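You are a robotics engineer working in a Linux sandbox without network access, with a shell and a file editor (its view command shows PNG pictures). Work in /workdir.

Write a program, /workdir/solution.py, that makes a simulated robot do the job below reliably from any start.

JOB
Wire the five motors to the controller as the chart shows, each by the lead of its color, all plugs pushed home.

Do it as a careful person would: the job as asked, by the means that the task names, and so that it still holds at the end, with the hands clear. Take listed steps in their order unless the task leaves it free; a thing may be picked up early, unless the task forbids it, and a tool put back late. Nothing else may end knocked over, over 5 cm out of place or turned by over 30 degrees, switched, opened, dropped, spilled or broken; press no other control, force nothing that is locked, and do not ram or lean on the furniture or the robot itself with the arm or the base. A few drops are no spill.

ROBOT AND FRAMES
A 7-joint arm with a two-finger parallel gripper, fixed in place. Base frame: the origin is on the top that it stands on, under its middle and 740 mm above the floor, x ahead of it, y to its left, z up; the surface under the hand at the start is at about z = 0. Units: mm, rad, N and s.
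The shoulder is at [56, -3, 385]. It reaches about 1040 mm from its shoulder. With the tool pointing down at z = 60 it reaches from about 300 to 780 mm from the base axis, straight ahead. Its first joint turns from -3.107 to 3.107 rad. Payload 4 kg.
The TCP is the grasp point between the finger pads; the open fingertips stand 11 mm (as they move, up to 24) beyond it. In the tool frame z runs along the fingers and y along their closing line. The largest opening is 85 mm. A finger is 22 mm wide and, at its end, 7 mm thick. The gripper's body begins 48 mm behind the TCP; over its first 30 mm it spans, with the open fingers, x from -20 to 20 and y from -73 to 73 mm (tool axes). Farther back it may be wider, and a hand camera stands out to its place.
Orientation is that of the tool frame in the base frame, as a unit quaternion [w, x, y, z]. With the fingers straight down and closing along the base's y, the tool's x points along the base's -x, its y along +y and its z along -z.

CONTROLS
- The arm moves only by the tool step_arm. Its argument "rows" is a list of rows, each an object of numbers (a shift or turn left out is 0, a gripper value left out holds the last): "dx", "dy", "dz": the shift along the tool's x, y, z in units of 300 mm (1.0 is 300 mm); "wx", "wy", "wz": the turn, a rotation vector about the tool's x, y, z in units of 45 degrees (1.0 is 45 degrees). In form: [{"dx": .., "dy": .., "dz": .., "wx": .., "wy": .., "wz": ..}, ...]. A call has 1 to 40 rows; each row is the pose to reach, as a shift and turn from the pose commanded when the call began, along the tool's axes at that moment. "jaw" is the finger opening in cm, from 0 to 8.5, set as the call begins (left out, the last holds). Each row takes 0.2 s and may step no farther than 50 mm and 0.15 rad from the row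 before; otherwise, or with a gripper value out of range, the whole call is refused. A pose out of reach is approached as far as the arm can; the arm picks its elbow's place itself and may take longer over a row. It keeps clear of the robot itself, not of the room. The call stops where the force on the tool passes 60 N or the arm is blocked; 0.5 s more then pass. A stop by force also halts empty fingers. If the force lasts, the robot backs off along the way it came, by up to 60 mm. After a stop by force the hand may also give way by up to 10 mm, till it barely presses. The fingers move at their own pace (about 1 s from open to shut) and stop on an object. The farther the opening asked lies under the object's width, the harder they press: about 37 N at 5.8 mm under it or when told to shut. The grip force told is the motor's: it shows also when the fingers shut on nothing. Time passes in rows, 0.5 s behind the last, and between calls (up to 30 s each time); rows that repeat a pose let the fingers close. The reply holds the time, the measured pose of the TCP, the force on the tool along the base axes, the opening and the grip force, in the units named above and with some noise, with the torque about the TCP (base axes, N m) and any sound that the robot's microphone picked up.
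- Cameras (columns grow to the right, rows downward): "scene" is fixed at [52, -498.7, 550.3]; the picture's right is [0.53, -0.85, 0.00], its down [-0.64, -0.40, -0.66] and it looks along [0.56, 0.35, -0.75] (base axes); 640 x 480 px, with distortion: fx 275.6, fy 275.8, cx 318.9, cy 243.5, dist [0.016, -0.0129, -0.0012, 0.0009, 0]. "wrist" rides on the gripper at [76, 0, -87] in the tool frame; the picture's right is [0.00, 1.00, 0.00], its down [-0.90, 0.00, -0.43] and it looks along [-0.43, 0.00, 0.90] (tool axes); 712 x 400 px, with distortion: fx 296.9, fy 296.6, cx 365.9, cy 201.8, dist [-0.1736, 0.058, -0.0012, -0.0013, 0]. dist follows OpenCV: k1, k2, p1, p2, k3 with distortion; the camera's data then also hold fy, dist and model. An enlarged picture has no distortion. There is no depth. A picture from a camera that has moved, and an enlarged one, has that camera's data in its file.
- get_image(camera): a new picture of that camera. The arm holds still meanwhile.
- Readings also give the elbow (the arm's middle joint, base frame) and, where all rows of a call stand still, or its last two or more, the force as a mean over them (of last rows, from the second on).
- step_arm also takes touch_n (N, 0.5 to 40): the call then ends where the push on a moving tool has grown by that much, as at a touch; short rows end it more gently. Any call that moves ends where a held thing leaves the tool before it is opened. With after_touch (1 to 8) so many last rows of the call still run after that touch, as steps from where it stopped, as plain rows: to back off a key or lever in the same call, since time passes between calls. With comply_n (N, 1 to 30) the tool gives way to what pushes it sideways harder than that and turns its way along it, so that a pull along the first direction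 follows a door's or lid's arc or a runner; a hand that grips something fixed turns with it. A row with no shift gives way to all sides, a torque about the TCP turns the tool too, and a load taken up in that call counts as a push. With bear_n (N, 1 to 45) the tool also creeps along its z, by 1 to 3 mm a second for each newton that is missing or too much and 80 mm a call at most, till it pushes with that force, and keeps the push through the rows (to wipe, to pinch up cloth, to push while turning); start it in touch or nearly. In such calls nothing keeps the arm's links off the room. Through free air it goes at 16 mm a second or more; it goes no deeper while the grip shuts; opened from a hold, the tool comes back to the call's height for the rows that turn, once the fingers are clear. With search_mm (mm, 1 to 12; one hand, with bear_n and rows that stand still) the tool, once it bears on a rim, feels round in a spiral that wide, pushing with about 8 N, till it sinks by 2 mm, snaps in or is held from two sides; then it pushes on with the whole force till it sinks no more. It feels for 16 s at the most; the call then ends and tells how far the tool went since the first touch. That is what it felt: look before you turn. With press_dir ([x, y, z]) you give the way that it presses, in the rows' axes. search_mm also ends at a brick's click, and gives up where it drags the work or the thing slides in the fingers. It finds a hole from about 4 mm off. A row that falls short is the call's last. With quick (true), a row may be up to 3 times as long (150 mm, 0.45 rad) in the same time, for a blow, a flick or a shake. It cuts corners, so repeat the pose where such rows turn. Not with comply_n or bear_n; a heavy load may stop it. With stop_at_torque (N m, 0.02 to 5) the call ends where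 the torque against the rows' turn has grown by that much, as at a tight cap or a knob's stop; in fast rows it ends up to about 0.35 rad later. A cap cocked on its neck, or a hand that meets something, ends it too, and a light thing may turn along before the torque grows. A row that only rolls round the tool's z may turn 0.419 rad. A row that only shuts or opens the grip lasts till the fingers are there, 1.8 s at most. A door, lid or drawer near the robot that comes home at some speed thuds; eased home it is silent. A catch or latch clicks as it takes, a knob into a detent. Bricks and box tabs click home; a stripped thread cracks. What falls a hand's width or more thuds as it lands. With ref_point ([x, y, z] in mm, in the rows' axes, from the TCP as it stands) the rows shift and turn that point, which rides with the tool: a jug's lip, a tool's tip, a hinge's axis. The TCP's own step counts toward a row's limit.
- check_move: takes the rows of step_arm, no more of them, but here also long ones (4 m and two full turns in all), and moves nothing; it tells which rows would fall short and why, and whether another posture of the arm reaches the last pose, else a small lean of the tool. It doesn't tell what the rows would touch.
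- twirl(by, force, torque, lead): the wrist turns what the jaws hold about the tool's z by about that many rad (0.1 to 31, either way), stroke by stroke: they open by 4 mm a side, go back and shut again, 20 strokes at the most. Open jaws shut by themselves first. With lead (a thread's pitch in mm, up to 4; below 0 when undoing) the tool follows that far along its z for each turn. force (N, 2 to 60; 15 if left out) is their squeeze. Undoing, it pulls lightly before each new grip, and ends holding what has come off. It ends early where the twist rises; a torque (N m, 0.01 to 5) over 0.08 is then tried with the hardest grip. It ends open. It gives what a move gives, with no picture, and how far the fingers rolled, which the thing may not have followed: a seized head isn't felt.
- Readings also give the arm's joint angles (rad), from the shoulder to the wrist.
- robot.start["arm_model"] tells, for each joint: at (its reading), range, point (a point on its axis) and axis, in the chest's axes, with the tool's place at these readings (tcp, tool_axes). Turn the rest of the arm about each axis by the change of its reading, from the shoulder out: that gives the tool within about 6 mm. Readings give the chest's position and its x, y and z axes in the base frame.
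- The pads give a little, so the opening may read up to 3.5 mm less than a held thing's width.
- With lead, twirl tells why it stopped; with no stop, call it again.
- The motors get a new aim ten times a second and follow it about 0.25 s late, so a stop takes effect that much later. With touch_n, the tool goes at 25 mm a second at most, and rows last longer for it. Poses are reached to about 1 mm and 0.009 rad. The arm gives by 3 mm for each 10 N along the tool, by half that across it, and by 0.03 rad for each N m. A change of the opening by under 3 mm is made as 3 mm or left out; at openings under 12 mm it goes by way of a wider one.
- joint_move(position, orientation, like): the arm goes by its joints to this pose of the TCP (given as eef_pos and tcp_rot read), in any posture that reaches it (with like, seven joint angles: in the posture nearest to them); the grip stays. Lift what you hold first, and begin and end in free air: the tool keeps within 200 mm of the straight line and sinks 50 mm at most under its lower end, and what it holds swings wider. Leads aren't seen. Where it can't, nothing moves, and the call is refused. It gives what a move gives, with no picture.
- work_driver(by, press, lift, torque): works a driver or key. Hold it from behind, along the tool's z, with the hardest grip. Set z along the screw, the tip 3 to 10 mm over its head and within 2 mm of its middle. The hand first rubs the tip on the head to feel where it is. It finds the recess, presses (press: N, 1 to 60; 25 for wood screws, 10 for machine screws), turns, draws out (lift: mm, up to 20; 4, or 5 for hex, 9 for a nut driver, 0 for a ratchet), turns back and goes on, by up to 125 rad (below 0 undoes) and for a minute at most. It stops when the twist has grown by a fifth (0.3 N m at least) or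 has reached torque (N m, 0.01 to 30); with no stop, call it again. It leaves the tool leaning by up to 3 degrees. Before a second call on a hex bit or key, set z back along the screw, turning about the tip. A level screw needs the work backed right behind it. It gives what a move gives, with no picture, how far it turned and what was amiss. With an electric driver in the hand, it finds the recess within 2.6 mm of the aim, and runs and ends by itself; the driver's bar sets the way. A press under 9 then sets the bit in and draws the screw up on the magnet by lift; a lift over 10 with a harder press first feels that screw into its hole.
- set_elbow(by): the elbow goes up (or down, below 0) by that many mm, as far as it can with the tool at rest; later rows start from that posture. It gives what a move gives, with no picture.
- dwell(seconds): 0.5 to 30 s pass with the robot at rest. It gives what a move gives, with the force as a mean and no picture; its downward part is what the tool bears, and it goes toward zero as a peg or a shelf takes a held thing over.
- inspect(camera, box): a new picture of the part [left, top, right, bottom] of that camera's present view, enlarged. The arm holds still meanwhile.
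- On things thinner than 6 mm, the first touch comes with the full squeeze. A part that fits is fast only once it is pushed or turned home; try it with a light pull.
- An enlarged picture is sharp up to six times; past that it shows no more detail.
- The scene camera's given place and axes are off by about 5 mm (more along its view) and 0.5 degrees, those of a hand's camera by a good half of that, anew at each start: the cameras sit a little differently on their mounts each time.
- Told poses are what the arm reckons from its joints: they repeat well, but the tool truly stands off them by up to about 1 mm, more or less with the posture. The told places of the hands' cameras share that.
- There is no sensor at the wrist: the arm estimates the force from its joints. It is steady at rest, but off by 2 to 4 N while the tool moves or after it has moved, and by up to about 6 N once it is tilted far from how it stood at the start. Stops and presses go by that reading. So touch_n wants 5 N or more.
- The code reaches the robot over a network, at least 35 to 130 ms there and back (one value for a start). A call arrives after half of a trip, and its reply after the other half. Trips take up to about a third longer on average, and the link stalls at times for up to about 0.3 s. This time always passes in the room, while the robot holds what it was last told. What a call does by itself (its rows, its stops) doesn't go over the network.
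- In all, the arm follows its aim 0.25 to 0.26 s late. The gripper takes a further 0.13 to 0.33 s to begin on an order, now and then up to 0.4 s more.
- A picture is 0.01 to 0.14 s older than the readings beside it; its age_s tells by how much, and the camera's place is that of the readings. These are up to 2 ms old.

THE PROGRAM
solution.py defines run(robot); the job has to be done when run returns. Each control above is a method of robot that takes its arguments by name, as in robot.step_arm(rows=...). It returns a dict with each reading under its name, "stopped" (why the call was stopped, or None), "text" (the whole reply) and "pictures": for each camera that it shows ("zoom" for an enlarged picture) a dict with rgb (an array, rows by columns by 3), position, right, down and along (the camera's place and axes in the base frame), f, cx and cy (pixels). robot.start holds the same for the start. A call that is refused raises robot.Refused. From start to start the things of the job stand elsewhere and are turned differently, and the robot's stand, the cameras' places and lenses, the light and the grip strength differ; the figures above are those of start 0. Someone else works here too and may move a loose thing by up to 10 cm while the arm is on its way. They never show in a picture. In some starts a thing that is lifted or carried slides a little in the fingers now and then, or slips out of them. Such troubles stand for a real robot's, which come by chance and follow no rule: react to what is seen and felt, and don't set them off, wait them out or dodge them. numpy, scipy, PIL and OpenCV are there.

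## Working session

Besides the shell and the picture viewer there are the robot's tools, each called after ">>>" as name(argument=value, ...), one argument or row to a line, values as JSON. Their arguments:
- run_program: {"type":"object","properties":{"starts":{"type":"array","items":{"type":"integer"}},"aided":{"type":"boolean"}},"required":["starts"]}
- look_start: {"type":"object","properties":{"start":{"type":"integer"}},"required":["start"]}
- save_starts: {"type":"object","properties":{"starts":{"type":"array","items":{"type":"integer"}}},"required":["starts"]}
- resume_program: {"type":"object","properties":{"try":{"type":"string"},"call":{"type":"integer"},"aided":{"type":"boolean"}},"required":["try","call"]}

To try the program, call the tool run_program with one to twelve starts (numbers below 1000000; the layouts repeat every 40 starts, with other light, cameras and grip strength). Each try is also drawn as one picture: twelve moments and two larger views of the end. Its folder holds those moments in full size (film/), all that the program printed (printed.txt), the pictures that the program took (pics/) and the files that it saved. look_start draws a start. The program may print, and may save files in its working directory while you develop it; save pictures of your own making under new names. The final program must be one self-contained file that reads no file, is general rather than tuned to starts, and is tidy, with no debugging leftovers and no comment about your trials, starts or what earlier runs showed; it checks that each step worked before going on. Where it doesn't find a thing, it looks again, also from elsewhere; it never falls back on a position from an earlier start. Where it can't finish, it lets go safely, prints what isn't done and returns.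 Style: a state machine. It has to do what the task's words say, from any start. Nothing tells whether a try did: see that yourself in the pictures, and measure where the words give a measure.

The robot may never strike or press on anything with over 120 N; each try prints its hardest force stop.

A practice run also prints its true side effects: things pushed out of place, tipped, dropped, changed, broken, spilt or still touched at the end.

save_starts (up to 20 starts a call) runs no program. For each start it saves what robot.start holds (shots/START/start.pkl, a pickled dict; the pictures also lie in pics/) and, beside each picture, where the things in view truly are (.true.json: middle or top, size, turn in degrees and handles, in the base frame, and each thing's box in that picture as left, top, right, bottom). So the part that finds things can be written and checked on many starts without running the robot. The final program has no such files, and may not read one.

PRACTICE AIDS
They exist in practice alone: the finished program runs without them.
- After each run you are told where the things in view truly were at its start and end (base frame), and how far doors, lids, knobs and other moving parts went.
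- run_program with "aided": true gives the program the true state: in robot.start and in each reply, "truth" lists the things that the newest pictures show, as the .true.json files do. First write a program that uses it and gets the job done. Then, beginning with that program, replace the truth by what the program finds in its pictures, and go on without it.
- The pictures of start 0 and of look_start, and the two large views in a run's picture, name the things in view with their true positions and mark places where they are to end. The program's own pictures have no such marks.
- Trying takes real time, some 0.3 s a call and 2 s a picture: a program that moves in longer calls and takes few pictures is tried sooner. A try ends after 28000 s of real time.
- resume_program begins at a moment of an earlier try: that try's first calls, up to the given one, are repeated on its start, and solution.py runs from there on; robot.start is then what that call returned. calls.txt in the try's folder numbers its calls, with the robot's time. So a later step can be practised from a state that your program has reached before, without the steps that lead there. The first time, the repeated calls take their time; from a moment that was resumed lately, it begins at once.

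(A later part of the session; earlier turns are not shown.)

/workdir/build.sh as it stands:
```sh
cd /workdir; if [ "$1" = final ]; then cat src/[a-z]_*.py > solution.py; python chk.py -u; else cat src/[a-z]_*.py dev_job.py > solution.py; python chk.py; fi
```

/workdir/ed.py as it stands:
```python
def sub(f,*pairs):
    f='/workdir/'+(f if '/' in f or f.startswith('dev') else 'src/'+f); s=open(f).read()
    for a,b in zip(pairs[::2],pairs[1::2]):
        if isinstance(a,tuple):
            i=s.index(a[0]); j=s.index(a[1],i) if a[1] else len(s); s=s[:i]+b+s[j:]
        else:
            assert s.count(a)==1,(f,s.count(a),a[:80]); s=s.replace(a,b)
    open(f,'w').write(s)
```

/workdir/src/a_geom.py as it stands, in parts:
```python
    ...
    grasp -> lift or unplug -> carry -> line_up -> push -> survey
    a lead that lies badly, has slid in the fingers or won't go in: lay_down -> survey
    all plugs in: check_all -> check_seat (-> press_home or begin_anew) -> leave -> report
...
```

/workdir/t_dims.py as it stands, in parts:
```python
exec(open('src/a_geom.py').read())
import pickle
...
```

```bash
cd /workdir && python - <<'E'
from ed import sub
sub('a_geom.py', "won't go in: lay_down -> survey", "won't go in: lay_down -> rise -> survey")
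E
sh build.sh final | grep -v "unused local"; cp solution.py old/solution_final_047.py; sed -n 460,1075p solution.py
```

```text
unused {'SOCKET_HEIGHT'}
unused attrs {'Pose': [], 'View': [], 'Arm': [], 'Plug': [], 'Bench': [], 'Plan': [], 'Planner': [], 'Job': []}
long []
ok 1973 lines
def hull_of(pixels):
    return cv2.convexHull(pixels.astype(np.float32), returnPoints=False)[:, 0]


def plug_outline(view, pose, front):
    """Points of the plug's visible outline in its own frame, their outward ways, and which are on the nose."""
    eye = pose.into(view.pose.p)
    scale = view.scale(pose.p)
    flat = {name: view.project(pose.out(core)) for name, (core, _) in PLUG_PARTS.items()}
    hulls = {name: hull_of(pixels) for name, pixels in flat.items()}
    outline = []
    for name, (core, radius) in PLUG_PARTS.items():
        hiders = set(PLUG_PARTS) - {name} - ({"nose"} if name == "body" and eye[0] < BODY_HALF[0] else set())
        for a, b in zip(core[hulls[name]], core[np.roll(hulls[name], -1)]):
            count = int(np.linalg.norm(b - a) / 1.2)
            way = unit(np.cross(b - a, a - eye))
            way *= np.sign(way @ (a - core.mean(0)))
            for part in (np.arange(count) + 0.5) / max(count, 1):
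                point = a + part * (b - a) + radius * way
                pixel = tuple(view.project(pose.out(point)))
                if all(cv2.pointPolygonTest(flat[other][hulls[other]].astype(np.float32), pixel, True)
                       < -(PLUG_PARTS[other][1] + 0.6) * scale for other in hiders):
                    outline.append(np.r_[point, way, name == "nose"])
    outline = np.array([entry for entry in outline if entry[0] < front])
    return outline[:, :3], outline[:, 3:6], outline[:, 6] > 0


def find_edges(view, colour, pixels, normals, on_nose, reach):
    """Where the lead's colour or the white nose ends, within reach pixels along each normal, and how surely."""
    strong, weak = LEAD_COLOURS[colour][3:]
    steps = np.arange(-reach - 4, reach + 4, 0.5)
    strips = sample(view.maps["balanced"], pixels[:, None] + steps[:, None] * normals[:, None])
    drops = gaussian_filter1d(-np.log(strips + 12), 1.5, axis=1, order=1) * 2
    slopes = np.where(on_nose[:, None], np.linalg.norm(drops, axis=2) / 2, drops[..., strong] - drops[..., weak])
    slopes = np.minimum(slopes, 0.1 + 0.1 * slopes) * np.exp(-0.5 * (steps / reach) ** 2)
    near = np.abs(steps - steps[slopes.argmax(1)][:, None]) < 3.1
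    sharp = np.linalg.norm(gaussian_filter1d(strips, 1.2, axis=1, order=1), axis=2) * near
    caps = np.maximum(sharp - 0.6 * sharp.max(1, keepdims=True), 0) + 1e-12
    edges = pixels + normals * (caps @ steps / caps.sum(1))[:, None]
    return edges, ramp(slopes.max(1), 0.015, 0.05) * view.inside(edges, 4)


def fit_plug(views, colour, guess, spread, front=NOSE_TIP + 1):
    """Fit a plug's pose to the edges near a guess, leaving out its outline ahead of x = front.

    Returns the pose and the share of the outline that was found."""
    scale = views[0].scale(guess.p)
    noise = 0.07 + 0.25 / scale
    # the pose's change, the outline's swelling by blur, and that of the flanks, which fingers may shade
    change, spread = np.zeros(8), np.r_[spread[:6], 0.2 / scale, spread[6]]

    def moved(change):
        return guess @ Pose(change[:3], turn(change[3:6]))

    def sighting(view, pose, reach):
        points, ways, on_nose = plug_outline(view, pose, front)
        on_flank = (np.abs(ways[:, 1]) > 0.7) & (np.abs(points[:, 0]) < BODY_HALF[0])
        pixels = view.project(pose.out(points))
        normals = unit(view.project(pose.out(points + 0.1 * ways)) - pixels)
        edges, weights = find_edges(view, colour, pixels, normals, on_nose, max(reach * scale, 2.0))
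        return (view, points, edges, normals), np.array([weights, on_flank, on_nose])

    def misses(change):
        pose = moved(change)
        gaps = [((view.project(pose.out(points)) - edges) * normals).sum(1) for view, points, edges, normals in sights]
        return np.concatenate(gaps) / scale + change[6] + change[7] * on_flank

    for reach in (2.5, 1.6, 1.0, 0.7, 0.7):
        sights, marks = zip(*(sighting(view, moved(change), reach) for view in views))
        weights, on_flank, on_nose = np.hstack(marks)
        doubt = noise + spread[7] * on_flank
        for _ in range(4):
            miss = misses(change)
            trust = weights / doubt / np.sqrt(3 + 3 * (miss / (0.25 * (reach - 0.6) + doubt)) ** 2)
            slope = np.column_stack([(misses(change + step) - miss) / 1e-4 for step in np.eye(8) * 1e-4])
            change -= np.linalg.lstsq(np.r_[slope * trust[:, None], np.diag(1 / spread)],
                                      np.r_[miss * trust, change / spread], rcond=None)[0]
    found = weights * (np.abs(misses(change)) < 2 * noise + doubt)
    return moved(change), float(np.average(found, weights=1 - 0.6 * on_flank - 0.3 * on_nose))


def plug_shadows(eye, pose, frame, half):
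    """Masks of a plug's coloured parts and its nose, cast from the eye on a frame's plane at 1 mm a pixel."""
    eye = frame.into(eye)
    masks = {}
    for name, (core, radius) in PLUG_PARTS.items():
        points = frame.into(pose.out(core + 0.85 * radius * np.sign(core)))
        cast = (eye + (points - eye) * eye[2] / (eye[2] - points[:, 2:]))[:, :2] + half
        masks[name] = np.zeros((2 * half + 1,) * 2, np.uint8)
        cv2.fillConvexPoly(masks[name], np.round((cast[hull_of(cast)]) * 16).astype(np.int32), 1, shift=4)
    coloured = cv2.erode(masks["body"], np.ones((2, 2))) | masks["boot"]
    return coloured, masks["nose"] & ~coloured


def plane_map(view, image, frame, half):
    """An image of the view resampled on a frame's plane at 1 mm a pixel."""
    xs, ys = np.meshgrid(*[np.arange(-half, half + 1)] * 2)
    return sample(image, view.project(frame.out(np.stack([xs, ys, 0 * xs], -1))))


def match_plug(views, colour, frame, postures, reach):
    """The best of some poses, each shifted up to reach mm in a frame's plane, as (score, pose)."""
    half = 30
    planes = [[plane_map(view, view.maps[name], frame, half + reach) for name in (colour, "lead", "white")]
              for view in views]
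    best = (-np.inf, None)
    for posture in postures:
        scores = 0
        for view, (own, lead, white) in zip(views, planes):
            coloured, nose = plug_shadows(view.pose.p, frame @ posture, frame, half)
            ring = cv2.dilate(coloured, np.ones((7, 7))) & ~coloured
            inner, ring, nose = (np.float32(mask / max(mask.sum(), 12)) for mask in (coloured, ring, nose))
            scores += sum(cv2.matchTemplate(image, weights / len(views), cv2.TM_CCORR) for image, weights in (
                (own, 0.6 * inner - 0.7 * ring - 0.1 * nose), (lead, 0.4 * inner), (white, 0.15 * nose)))
        row, column = np.unravel_index(scores.argmax(), scores.shape)
        if scores[row, column] > best[0]:
            best = (float(scores[row, column]), frame @ posture.shifted([column - reach, row - reach, 0]))
    return best


def rolled(pose, angle):
    return pose @ Pose(np.zeros(3), turn([angle, 0, 0]))


def lying_plug(view, colour, spot):
    """A plug lying flat near a spot in a picture from well above, as (score, pose)."""
    score, pose = match_plug([view], colour, flat_pose(*spot[:2], 0, BODY_HALF[2]), ALL_HEADINGS, 7)
    if score < 0.5:
        return 0.0, pose
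    pose, found = fit_plug([view], colour, pose, LYING)
    return score * (0.5 + found / 2), pose


def resting_plug(views, colour, spot):
    """A plug near a spot, at any height and on any side, from several close pictures, as (score, pose)."""
    score, start = max((match_plug(views, colour, flat_pose(*spot[:2], 0, z), ALL_HEADINGS, 14)
                        for z in (6, 12, 19, 27, 36)), key=lambda item: item[0])
    if score < 0.45:
        return 0.0, start
    pose, found = fit_plug(views, colour, start, RESTING)
    if found < 0.85:
        turns = [Pose(np.zeros(3), turn(UP * angle)) for angle in (-0.26, 0, 0.26, np.pi)]
        for roll in (-0.6, 0.6, np.pi / 2):
            _, guess = match_plug(views, colour, start, [rolled(posture, roll) for posture in turns], 5)
            other, share = fit_plug(views, colour, guess, RESTING)
            if share > found + 0.02:
                pose, found = other, share
    return found, pose if pose.R[2, 2] > 0 else rolled(pose, np.pi)


def held_plug(view, colour, guess, spread):
    """The pose of the plug between the fingers and the share of its outline found; it may have slid or tipped."""
    pose, found = fit_plug([view], colour, guess, spread)
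    if found < 0.75:
        starts = [match_plug([view], colour, guess, [Pose(np.zeros(3), turn([0, pitch, 0]))], 12)[1]
                  for pitch in (0, -0.2, 0.2)]
        for start in [guess.shifted(1.5 * guess.R[:, 0])] + starts:
            other, share = fit_plug([view], colour, start, SLIPPED)
            if share > found + 0.08:
                pose, found = other, share
    return pose, found


def boot_held_plug(view, colour, guess, tool):
    """The pose of a plug held by its boot, from its front edge as it shows between the fingers; None if it has slid."""
    corner = [BODY_HALF[0] - 0.8, 0, BODY_HALF[2]]
    across = np.arange(-2.5, 2.6, 0.5)
    midway = guess.into(tool.out(tool.into(guess.out(corner)) * [1, 0, 1]))
    points = midway * [0, 1, 0] + corner + grid([0], across, [0])
    pixels = view.project(guess.out(points))
    per_mm = view.project(guess.out(points + [1, 0, 0])) - pixels
    steps = np.arange(-5, 5, 0.25)
    coloured = sample(view.maps[colour], pixels[:, None] + steps[:, None] * per_mm[:, None]) > 0.5
    rough = steps[np.argmax(np.cumsum(coloured.mean(0) - 0.5))]
    edges, weights = find_edges(view, colour, pixels + rough * per_mm, unit(per_mm), np.zeros(len(points), bool),
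                                np.linalg.norm(per_mm[0]))
    ahead = ((edges - pixels) * per_mm).sum(1) / (per_mm ** 2).sum(1)
    slope, offset = np.polyfit(across, ahead, 1)
    if weights.mean() < 0.6 or abs(offset) > 3.5 or np.std(ahead - slope * across) > 0.4:
        return None
    # an edge that seems farther ahead stands higher; small offsets come from play along the boot
    roll, rise = (value - np.clip(value, -play, play) for value, play in ((slope / 1.1, 0.04), (offset / 1.1, 0.6)))
    return guess.turned(guess.R @ [roll, -rise / 27, 0], guess.out([-15, 0, 0]))


def seated_plug(view, colour, seat):
    """By how many mm a plug stands out of its seat, judged by its rear end, or None if none is there."""
    pose, found = max((fit_plug([view], colour, seat @ flat_pose(-gap, 0, 0), SEATED, front=4.0) for gap in (0, 3, 6)),
                      key=lambda item: item[1])
    return -seat.into(pose.p)[0] if found > 0.5 else None


def crossed_share(view, colour, pose):
    """The share of a plug's top that shows the colour of another lead."""
    pixels = view.project(pose.out(grid(range(-10, 11), range(-6, 7), [BODY_HALF[2]])))
    return (sample(view.maps["lead"], pixels) - sample(view.maps[colour], pixels) > 0.7).mean()


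def between_pads(grip):
    """A plug's pose in the tool frame as the pads leave it when they close on its body: centred and square."""
    along = unit(grip.R[:, 0] * [1, 0, 1])
    across = np.array([0, np.copysign(1, grip.R[1, 1]), 0])
    return Pose(grip.p * [1, 0, 1], np.column_stack([along, across, np.cross(along, across)]))


def plug_spots(view, colour):
    """Places on the bench, seen from well above, where the colour covers a patch too wide for a cord."""
    rows, columns = np.nonzero(cv2.erode(view.maps[colour], np.ones((4, 4))) > 0.5)
    if not len(rows):
        return []
    pixels = np.c_[columns, rows][::len(rows) // 2500 + 1]
    spots = view.at_height(pixels, BODY_HALF[2])
    disc = np.array([[x, y, 0] for x, y in grid(*[range(-9, 10, 3)] * 2) if np.hypot(x, y) < 10])
    cover = sample(view.maps[colour], view.project(spots[:, None] + disc)).mean(1) * (-view.rays(pixels)[:, 2] > 0.65)
    found = []
    while cover.max() > 0.5:
        near = np.linalg.norm(spots - spots[cover.argmax()], axis=1)
        found.append(spots[(near < 14) & (cover > 0.8 * cover.max())].mean(0))
        cover[(near < 8) | (np.linalg.norm(spots - found[-1], axis=1) < 17)] = 0
    return found


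def cord_points(views, centre):
    """For each colour, the points near a centre that all pictures show on a cord's middle line or a plug."""
    span, heights = np.arange(-76, 77, 1.5), np.arange(-1, 58, 1.5)
    cells = np.stack(np.meshgrid(centre[0] + span, centre[1] + span, heights, indexing="ij"), -1)
    pixels = [view.project(cells) for view in views]
    hidden = [0.6 * sample(view.maps["lead"], places) * (heights < 9) for view, places in zip(views, pixels)]
    points = {}
    for colour in LEAD_COLOURS:
        shown = [sample(cv2.GaussianBlur(view.maps[colour], (0, 0), view.scale(centre)), places)
                 for view, places in zip(views, pixels)]
        solid = np.sort(shown, axis=0)[1] * np.maximum(shown, hidden).prod(0)
        solid = gaussian_filter1d(solid, 1.5, axis=2, mode="nearest")
        points[colour] = cells[(solid > 0.2) & (solid >= maximum_filter1d(solid, 9, axis=2))]
    return points


# ---------------------------------------------------------------- the arm

UPPER_ARM, FOREARM, WRIST_TO_TCP = 421.0, 314.5, 309.5
SHORTEST_REACH, LONGEST_REACH = 252.0, 728.0
LARGEST_TWIST = 2.9
WIDEST_OPENING = 85.0
# with the upper arm any steeper than this, the elbow tends to swing out to one side
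LEAST_SLANT = 0.1


class Arm:
    """Moves the tool and takes pictures; all poses are in self.frame."""

    def __init__(self, robot):
        self.robot = robot
        self.reading = robot.start
        self.frame = BASE
        joints = np.add(robot.start["chest position"], robot.start["arm_model"]["point"])
        self.shoulder_in_base = np.r_[joints[0, :2], joints[1, 2]]
        self.camera_error = np.zeros(6)
        self.gains = np.ones(3)
        self.heard = set()
        self.wide = View(robot.start["pictures"]["wrist"])
        self.mount = self.pose.inverse() @ self.wide.told

    @property
    def pose(self):
        w, x, y, z = self.reading["tcp_rot"]
        return self.frame.inverse() @ Pose(self.reading["eef_pos"], Rotation.from_quat([x, y, z, w]).as_matrix())

    @property
    def shoulder(self):
        return self.frame.into(self.shoulder_in_base)

    @property
    def force(self):
        return np.array(self.reading["ft_force"]) @ self.frame.R

    @property
    def opening(self):
        return self.reading["grip_width"]

    @property
    def is_gripping(self):
        return self.reading["grasp_force"] > 5

    def call(self, control, **arguments):
        reply = getattr(self.robot, control)(**arguments)
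        for sounds in re.findall(r"heard:(.*)", reply["text"]):
            self.heard.update(re.findall(r"\w+", sounds))
        return reply

    def wrist(self, pose):
        """The wrist's place as seen from the shoulder."""
        return pose.p - WRIST_TO_TCP * pose.R[:, 2] - self.shoulder
< truncated lines 298-340 >
... change) > abs(twist) + 0.05:
                extra = -2 * np.pi * np.sign(twist + change)
                swing, change = swing + extra, change + extra
            twist += change
            angle = abs(swing) + np.linalg.norm(goal_tilt - tilt)
            count = int(np.ceil(max(np.linalg.norm(goal.p - here.p) / pace, angle / min(0.14, pace / 180), 1e-3)))
            for part in np.arange(1, count + 1) / count:
                steps.append(Pose(here.p + part * (goal.p - here.p),
                                  turn(tilt + part * (goal_tilt - tilt)) @ hand_axes(heading + part * swing)))
            here = goal
        return steps

    def run_rows(self, steps, base, **options):
        rows = []
        for step in steps:
            local = base.inverse() @ step
            values = np.r_[local.p / 300, turn_vector(local.R) / (np.pi / 4)]
            rows.append(dict(zip(("dx", "dy", "dz", "wx", "wy", "wz"), map(float, values))))
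        self.reading = self.call("step_arm", rows=rows, **options)
        return self.reading["stopped"] is None

    def move(self, *poses, pace=40.0, rest=0, **options):
        """Go through the poses at pace mm a row; False if the arm was stopped."""
        steps = self.path(poses, pace)
        steps += steps[-1:] * rest
        base = self.pose
        while steps:
            count = 1
            while count < min(len(steps), 40) and np.linalg.norm(turn_vector(base.R.T @ steps[count].R)) < 2.9:
                count += 1
            if not self.run_rows(steps[:count], base, **options):
                return False
            base, steps = steps[count - 1], steps[count:]
        return True

    def is_at(self, pose):
        return np.linalg.norm(self.pose.p - pose.p) < 4 and np.linalg.norm(turn_vector(self.pose.R.T @ pose.R)) < 0.05

    def press(self, goal, way, pivot, schedule):
        """Push toward a pose with each (force, turn about the pivot) until a snap is heard, then ease off.

        The arm gives and bends under the load, so it is aimed ahead by what it gave before. True if it snapped."""
        aim, unloaded = self.pose, self.force
        push, give, bend = 0.0, 0.0, np.zeros(3)
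        self.heard.discard("snap")

        def aim_at(target):
            change = aim.inverse() @ target
            count = int(max(np.linalg.norm(change.p) / 3, np.linalg.norm(turn_vector(change.R)) / 0.018, 1))
            parts = np.arange(1, count + 1) / count
            steps = [aim @ Pose(part * change.p, turn(part * turn_vector(change.R))) for part in parts]
            return self.run_rows(steps, aim)

        for force, rock in schedule:
            wanted, growth = goal.turned(rock, pivot), min(force / max(push, 5), 2.5)
            lead = (self.pose.p - wanted.p) @ way + min(give * growth, give + 16) + 1.5 if give else 3.0
            target = Pose(wanted.p + min(lead, 55) * way, turn(bend * growth) @ wanted.R)
            aim = target if aim_at(target) else self.pose
            push = (unloaded - self.force) @ way
            give, bend = (aim.p - self.pose.p) @ way, turn_vector(aim.R @ self.pose.R.T)
            if "snap" in self.heard or self.reading["stopped"] or (self.pose.p - goal.p) @ way > 4:
                break
        aim_at(Pose(aim.p - give * way, goal.R))
        return "snap" in self.heard

    def plain_posture(self, pose):
        """About the joints' angles for a pose, with the elbow up and the wrist straight."""
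        slant, elbow = self.bends(pose)
        bearing = wrap(self.bearing(pose) + heading_of(self.frame.R[:, 0]))
        return np.array([bearing, slant, 0, elbow, 0, np.pi - slant - elbow, self.twist(pose)])

    def contortion(self):
        """By how many rad the shoulder, the elbow's swing or the forearm's roll has left the plain posture."""
        return np.abs(self.plain_posture(self.pose) - self.reading["joint angles"])[[0, 2, 4]].max()

    def straighten(self, pose):
        """Go by the joints to a pose, in the plain posture."""
        goal = self.frame @ pose
        orientation = np.roll(Rotation.from_matrix(goal.R).as_quat(), 1)
        try:
            self.reading = self.call("joint_move", position=goal.p.tolist(), orientation=orientation.tolist(),
                                     like=self.plain_posture(pose).tolist())
        except self.robot.Refused:
            self.reading = self.call("set_elbow", by=300)

    def grip(self, opening):
        self.reading = self.call("step_arm", rows=[{}], jaw=min(opening, WIDEST_OPENING) / 10)

    def camera_view(self, pose):
        """The hand camera's view as it would be with the tool in this pose."""
        self.wide.told = pose @ self.mount
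        self.wide.correct(self.camera_error)
        return self.wide

    def look(self, target=None, zoom=1.0):
        """A picture from the hand, enlarged around a point if one is given."""
        if target is None:
            picture = self.call("get_image", camera="wrist")["pictures"]["wrist"]
        else:
            wide = self.camera_view(self.pose)
            half = wide.size / 2 / zoom
            middle = np.clip(wide.project(target), half, wide.size - half)
            box = [int(v) for v in np.r_[middle - half, middle + half]]
            picture = self.call("inspect", camera="wrist", box=box)["pictures"]["zoom"]
        return colour_maps(View(picture, self.camera_error, self.frame), self.gains)


# ---------------------------------------------------------------- what lies on the bench

AHEAD = np.array([0.0, 1.0, 0.0])
SEATED_DEPTH = 11.0
CORD_LENGTH = 340.0


def seat_pose(mouth):
    """The pose of a plug that is home in the socket with its mouth at this point."""
    return Pose(mouth - SEATED_DEPTH * AHEAD, turn(UP * np.pi / 2))


def trace_cord(points, pose):
    """Follow a cord from its plug through points of its colour: (length from the plug, pose with x toward it)."""
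    point, way = pose.out([-21, 0, 0]), unit(-pose.R[:, 0])
    length, places = 21.0, []
    while length < CORD_LENGTH - 20:
        offsets = points - point
        distance, along = np.linalg.norm(offsets, axis=1), offsets @ way
        rings = [(distance > near) & (distance < near + 5) & (along > straight * distance)
                 for near, straight in ((4, 0.75), (9, 0.82), (14, 0.85), (19, 0.88))]
        ring = next((ring for ring in rings if ring.sum() > 2), None)
        if ring is None:
            break
        step = np.average(offsets[ring], axis=0, weights=(along[ring] / distance[ring]) ** 8)
        point, way, length = point + step, unit(way + 2 * unit(step)), length + np.linalg.norm(step)
        places.append((length, flat_pose(*point[:2], heading_of(-way), max(point[2], 2.0))))
    return places


def end_of_lead(points, pose):
    """1 if a plug is the right end of its lead's bow, as seen from behind it, -1 if the left, 0 if that isn't plain."""
    places = trace_cord(points, flat_pose(*pose.p[:2], heading_of(pose.R[:, 0]), 2.0))
    turning = wrap(np.diff([heading_of(place.R[:, 0]) for _, place in places])).sum()
    return -np.sign(turning) if abs(turning) > 1.5 and places[-1][0] > 180 else 0


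class Plug:
    """A loose plug, places along its cord, and the points of all else of the leads around it."""

    def __init__(self, colour, pose, points=None, seen_close=False, end=0):
        self.colour, self.pose, self.seen_close, self.end = colour, pose, seen_close, end
        self.heading = heading_of(pose.R[:, 0])
        self.pitch = np.arcsin(pose.R[2, 0])
        self.roll = np.arctan2(pose.R[2, 1], pose.R[2, 2])
        self.plan_view = flat_pose(*pose.p[:2], self.heading, pose.p[2])
        self.cord, self.around = [], np.zeros((0, 3))
        if points:
            own = points[colour]
            x, y, _ = self.plan_view.into(own).T
            self.cord = [(length, place) for length, place in trace_cord(own[x < -21], pose) if length < 115]
            own = own[(x < -27) | (x > 20) | (np.abs(y) > np.where(x > -17, 12.5, 7))]
            for _, place in self.cord:
                own = own[np.linalg.norm((own - place.p) * [1, 1, 0.4], axis=1) > 6.5]
            self.around = np.vstack([own] + [points[other] for other in points if other != colour])

    def frame(self, roll):
        """The plug's frame, but with this roll about its length."""
        return rolled(self.pose, roll - self.roll)

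    @property
    def body_rolls(self):
        """The rolls of a hand that can take the body by its flanks, which the pads then square."""
        rolls = {np.sign(self.roll) * max(abs(self.roll) - short, 0) for short in (0.05, 0.18, 0.3)}
        return [roll for roll in sorted(rolls) if abs(roll) < 0.8 and abs(self.pitch) < 0.6]

    @property
    def lies_flat(self):
        return self.pose.p[2] < 8.5 and abs(self.pitch) < 0.075 and abs(self.roll) < 0.075

    @property
    def cover(self):
        """For the points of other cords over the plug or the first stretch of its cord: how far ahead they lie."""
        x, y, z = self.frame(0).into(self.around).T
        return x[(x > -45) & (x < NOSE_TIP) & (np.abs(y) < 8) & (z > 2)]

    @property
    def covered(self):
        return len(self.cover)


class Bench:
    """The bench in front of the rig, as a row of pictures from above shows it."""

    def __init__(self, views, wanted, seated):
        self.views = views
        cells = grid(np.arange(-480, 540, 1.5), np.arange(-330, 80, 1.5), [2.0])
        pixels = [view.project(cells) for view in views]
        nearest = np.argmin([np.linalg.norm(cells - view.pose.p, axis=1) + 1e4 * ~view.inside(places)
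                             for view, places in zip(views, pixels)], axis=0)
        masks = [lead_masks(view) for view in views]
        self.points = {colour: cells[np.choose(nearest, [sample(mask[colour], places) > 0.5
                                                         for mask, places in zip(masks, pixels)])]
                       for colour in LEAD_COLOURS}
        self.plugs = [plug for colour, count in wanted.items() for plug in self.find(colour, seated)[:count]]
        for plug, twin in itertools.permutations(self.plugs, 2):
            if plug.colour == twin.colour and not plug.end:
                plug.end = -twin.end or np.sign(plug.pose.into(twin.pose.p)[1] - twin.pose.into(plug.pose.p)[1])

    def find(self, colour, seated):
        taken = np.reshape([seat_pose(SOCKETS[socket]).p for socket in seated if seated[socket] == colour], (-1, 3))
        found = []
        for view in self.views:
            shadows = view.at_height(view.project(taken), BODY_HALF[2]) if len(taken) else []
            for spot in plug_spots(view, colour):
                behind_rig = spot[1] > (-5 if RAIL_ENDS[0] - 10 < spot[0] < RAIL_ENDS[1] + 10 else 80)
                if not behind_rig and all(np.linalg.norm(spot - shadow) > 20 for shadow in shadows):
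                    score, pose = lying_plug(view, colour, spot)
                    if score > 0.4:
                        found.append((score + 0.5 * unit(view.pose.p - spot)[2], pose, view))
        plugs = []
        for _, pose, view in sorted(found, key=lambda item: -item[0]):
            if all(np.linalg.norm(pose.p - other.pose.p) > 16 for other in plugs):
                end = end_of_lead(self.points[colour], pose)
                plugs.append(Plug(colour, pose, self.points_near(view, colour, pose), end=end))
        return plugs

    @staticmethod
    def points_near(view, colour, pose):
        """Cord points as far as one picture tells: on the bench, but for those that cross the plug."""
        frame = flat_pose(*pose.p[:2], 0, 2.0)
        shadow, _ = plug_shadows(view.pose.p, pose, frame, 45)
        cells = frame.out(grid(range(-45, 46), range(-45, 46), [0])[:, [1, 0, 2]]).reshape(91, 91, 3)
        crossing = cv2.erode(shadow, np.ones((3, 3))) > 0
        cells[crossing] = view.at_height(view.project(cells[crossing]), 14.0)
        outside = cv2.dilate(shadow, np.ones((5, 5))) == 0
        sparse = np.indices((91, 91)).sum(0) % 2 == 0
        return {name: cells[(plane_map(view, view.maps[name], frame, 45) > 0.6) & sparse
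                            & (outside | crossing & (name != colour))] for name in LEAD_COLOURS}

    def stretches(self, colour):
        """Places where the lead's cord runs straight, as poses with x along it."""
        points, places = self.points[colour], []
        for point in points[points[:, 1] < -20]:
            if all(np.linalg.norm(point - place.p) > 14 for place in places):
                near = points[np.linalg.norm(points - point, axis=1) < 12]
                _, spread, ways = np.linalg.svd(near - near.mean(0))
                if len(near) > 14 and spread[1] < 0.25 * spread[0]:
                    places.append(flat_pose(*near.mean(0)[:2], heading_of(ways[0]) % np.pi, 2.0))
        return places

    def clutter(self, place, reach, colour):
        """The share of the bench within reach mm of a place that leads of other colours cover."""
        offsets = grid(np.arange(-reach, reach + 1, 2), np.arange(-reach, reach + 1, 2), [0])
        weights = np.maximum(1 - np.linalg.norm(offsets, axis=1) / reach, 0)
        view = min(self.views, key=lambda view: np.linalg.norm(view.pose.p - place))
        pixels = view.project(place * [1, 1, 0] + offsets + 10 * UP)
        return np.average(sample(view.maps["lead"], pixels) - sample(view.maps[colour], pixels) > 0.5, weights=weights)


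# ---------------------------------------------------------------- what the hand must keep clear of

FINGER_END = 24.0
PAD_CORNERS = grid([-11, 11], [0], [FINGER_END - 13, FINGER_END])
# how far the fingers are open to take a plug by its body or its boot, the cord next to it, or the cord's bow
OPENINGS = {"body": 26.0, "boot": 14.0, "cord": 12.0, "bow": 20.0}
# boxes as (x0, x1, y0, y1, top): the rig and the chart behind it in the rig frame, the robot's stand in its own
RIG_BOXES = np.array([(-98, 98, 0, 80, CONTROLLER_TOP), (*RAIL_ENDS, 0, 42, 23), (-450, 550, 85, 500, 275)]
                     + [box for x in MOTORS_X for box in ((x - 12, x + 12, -11, 0, 46), (x - 21, x + 21, 0, 42, 60),
                                                          (x - 11, x + 11, 10, 32, 86), (x - 21, x + 21, 38, 52, 126))])
STAND_BOXES = np.array([(-120, 120, -135, 260, 105), (0, 120, -60, 60, 450)])
PLUG_BOXES = np.array([(-13, NOSE_TIP, -9.5, 9.5, 7), (-20, -13, -4, 4, 4)])


@functools.lru_cache
def hand_points(opening):
    """Points all over the hand and its camera in the tool frame, with some room to spare above the pads."""
    half = opening / 2
    blocks = [(-11, 11, half, half + 7, 0, FINGER_END), (-15, 15, half, half + 17, -18, 0),
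              (-16, 16, half, half + 34, -40, -18), (-23, 23, 0, max(68, half + 34), -92, -44),
              (-42, 42, 0, 46, -230, -72), (52, 102, 0, 24, -112, -62), (-66, -40, 0, 26, -160, -100),
              (40, 104, 0, 50, -220, -160)]
    points = []
    for block in np.reshape(blocks, (-1, 3, 2)):
```

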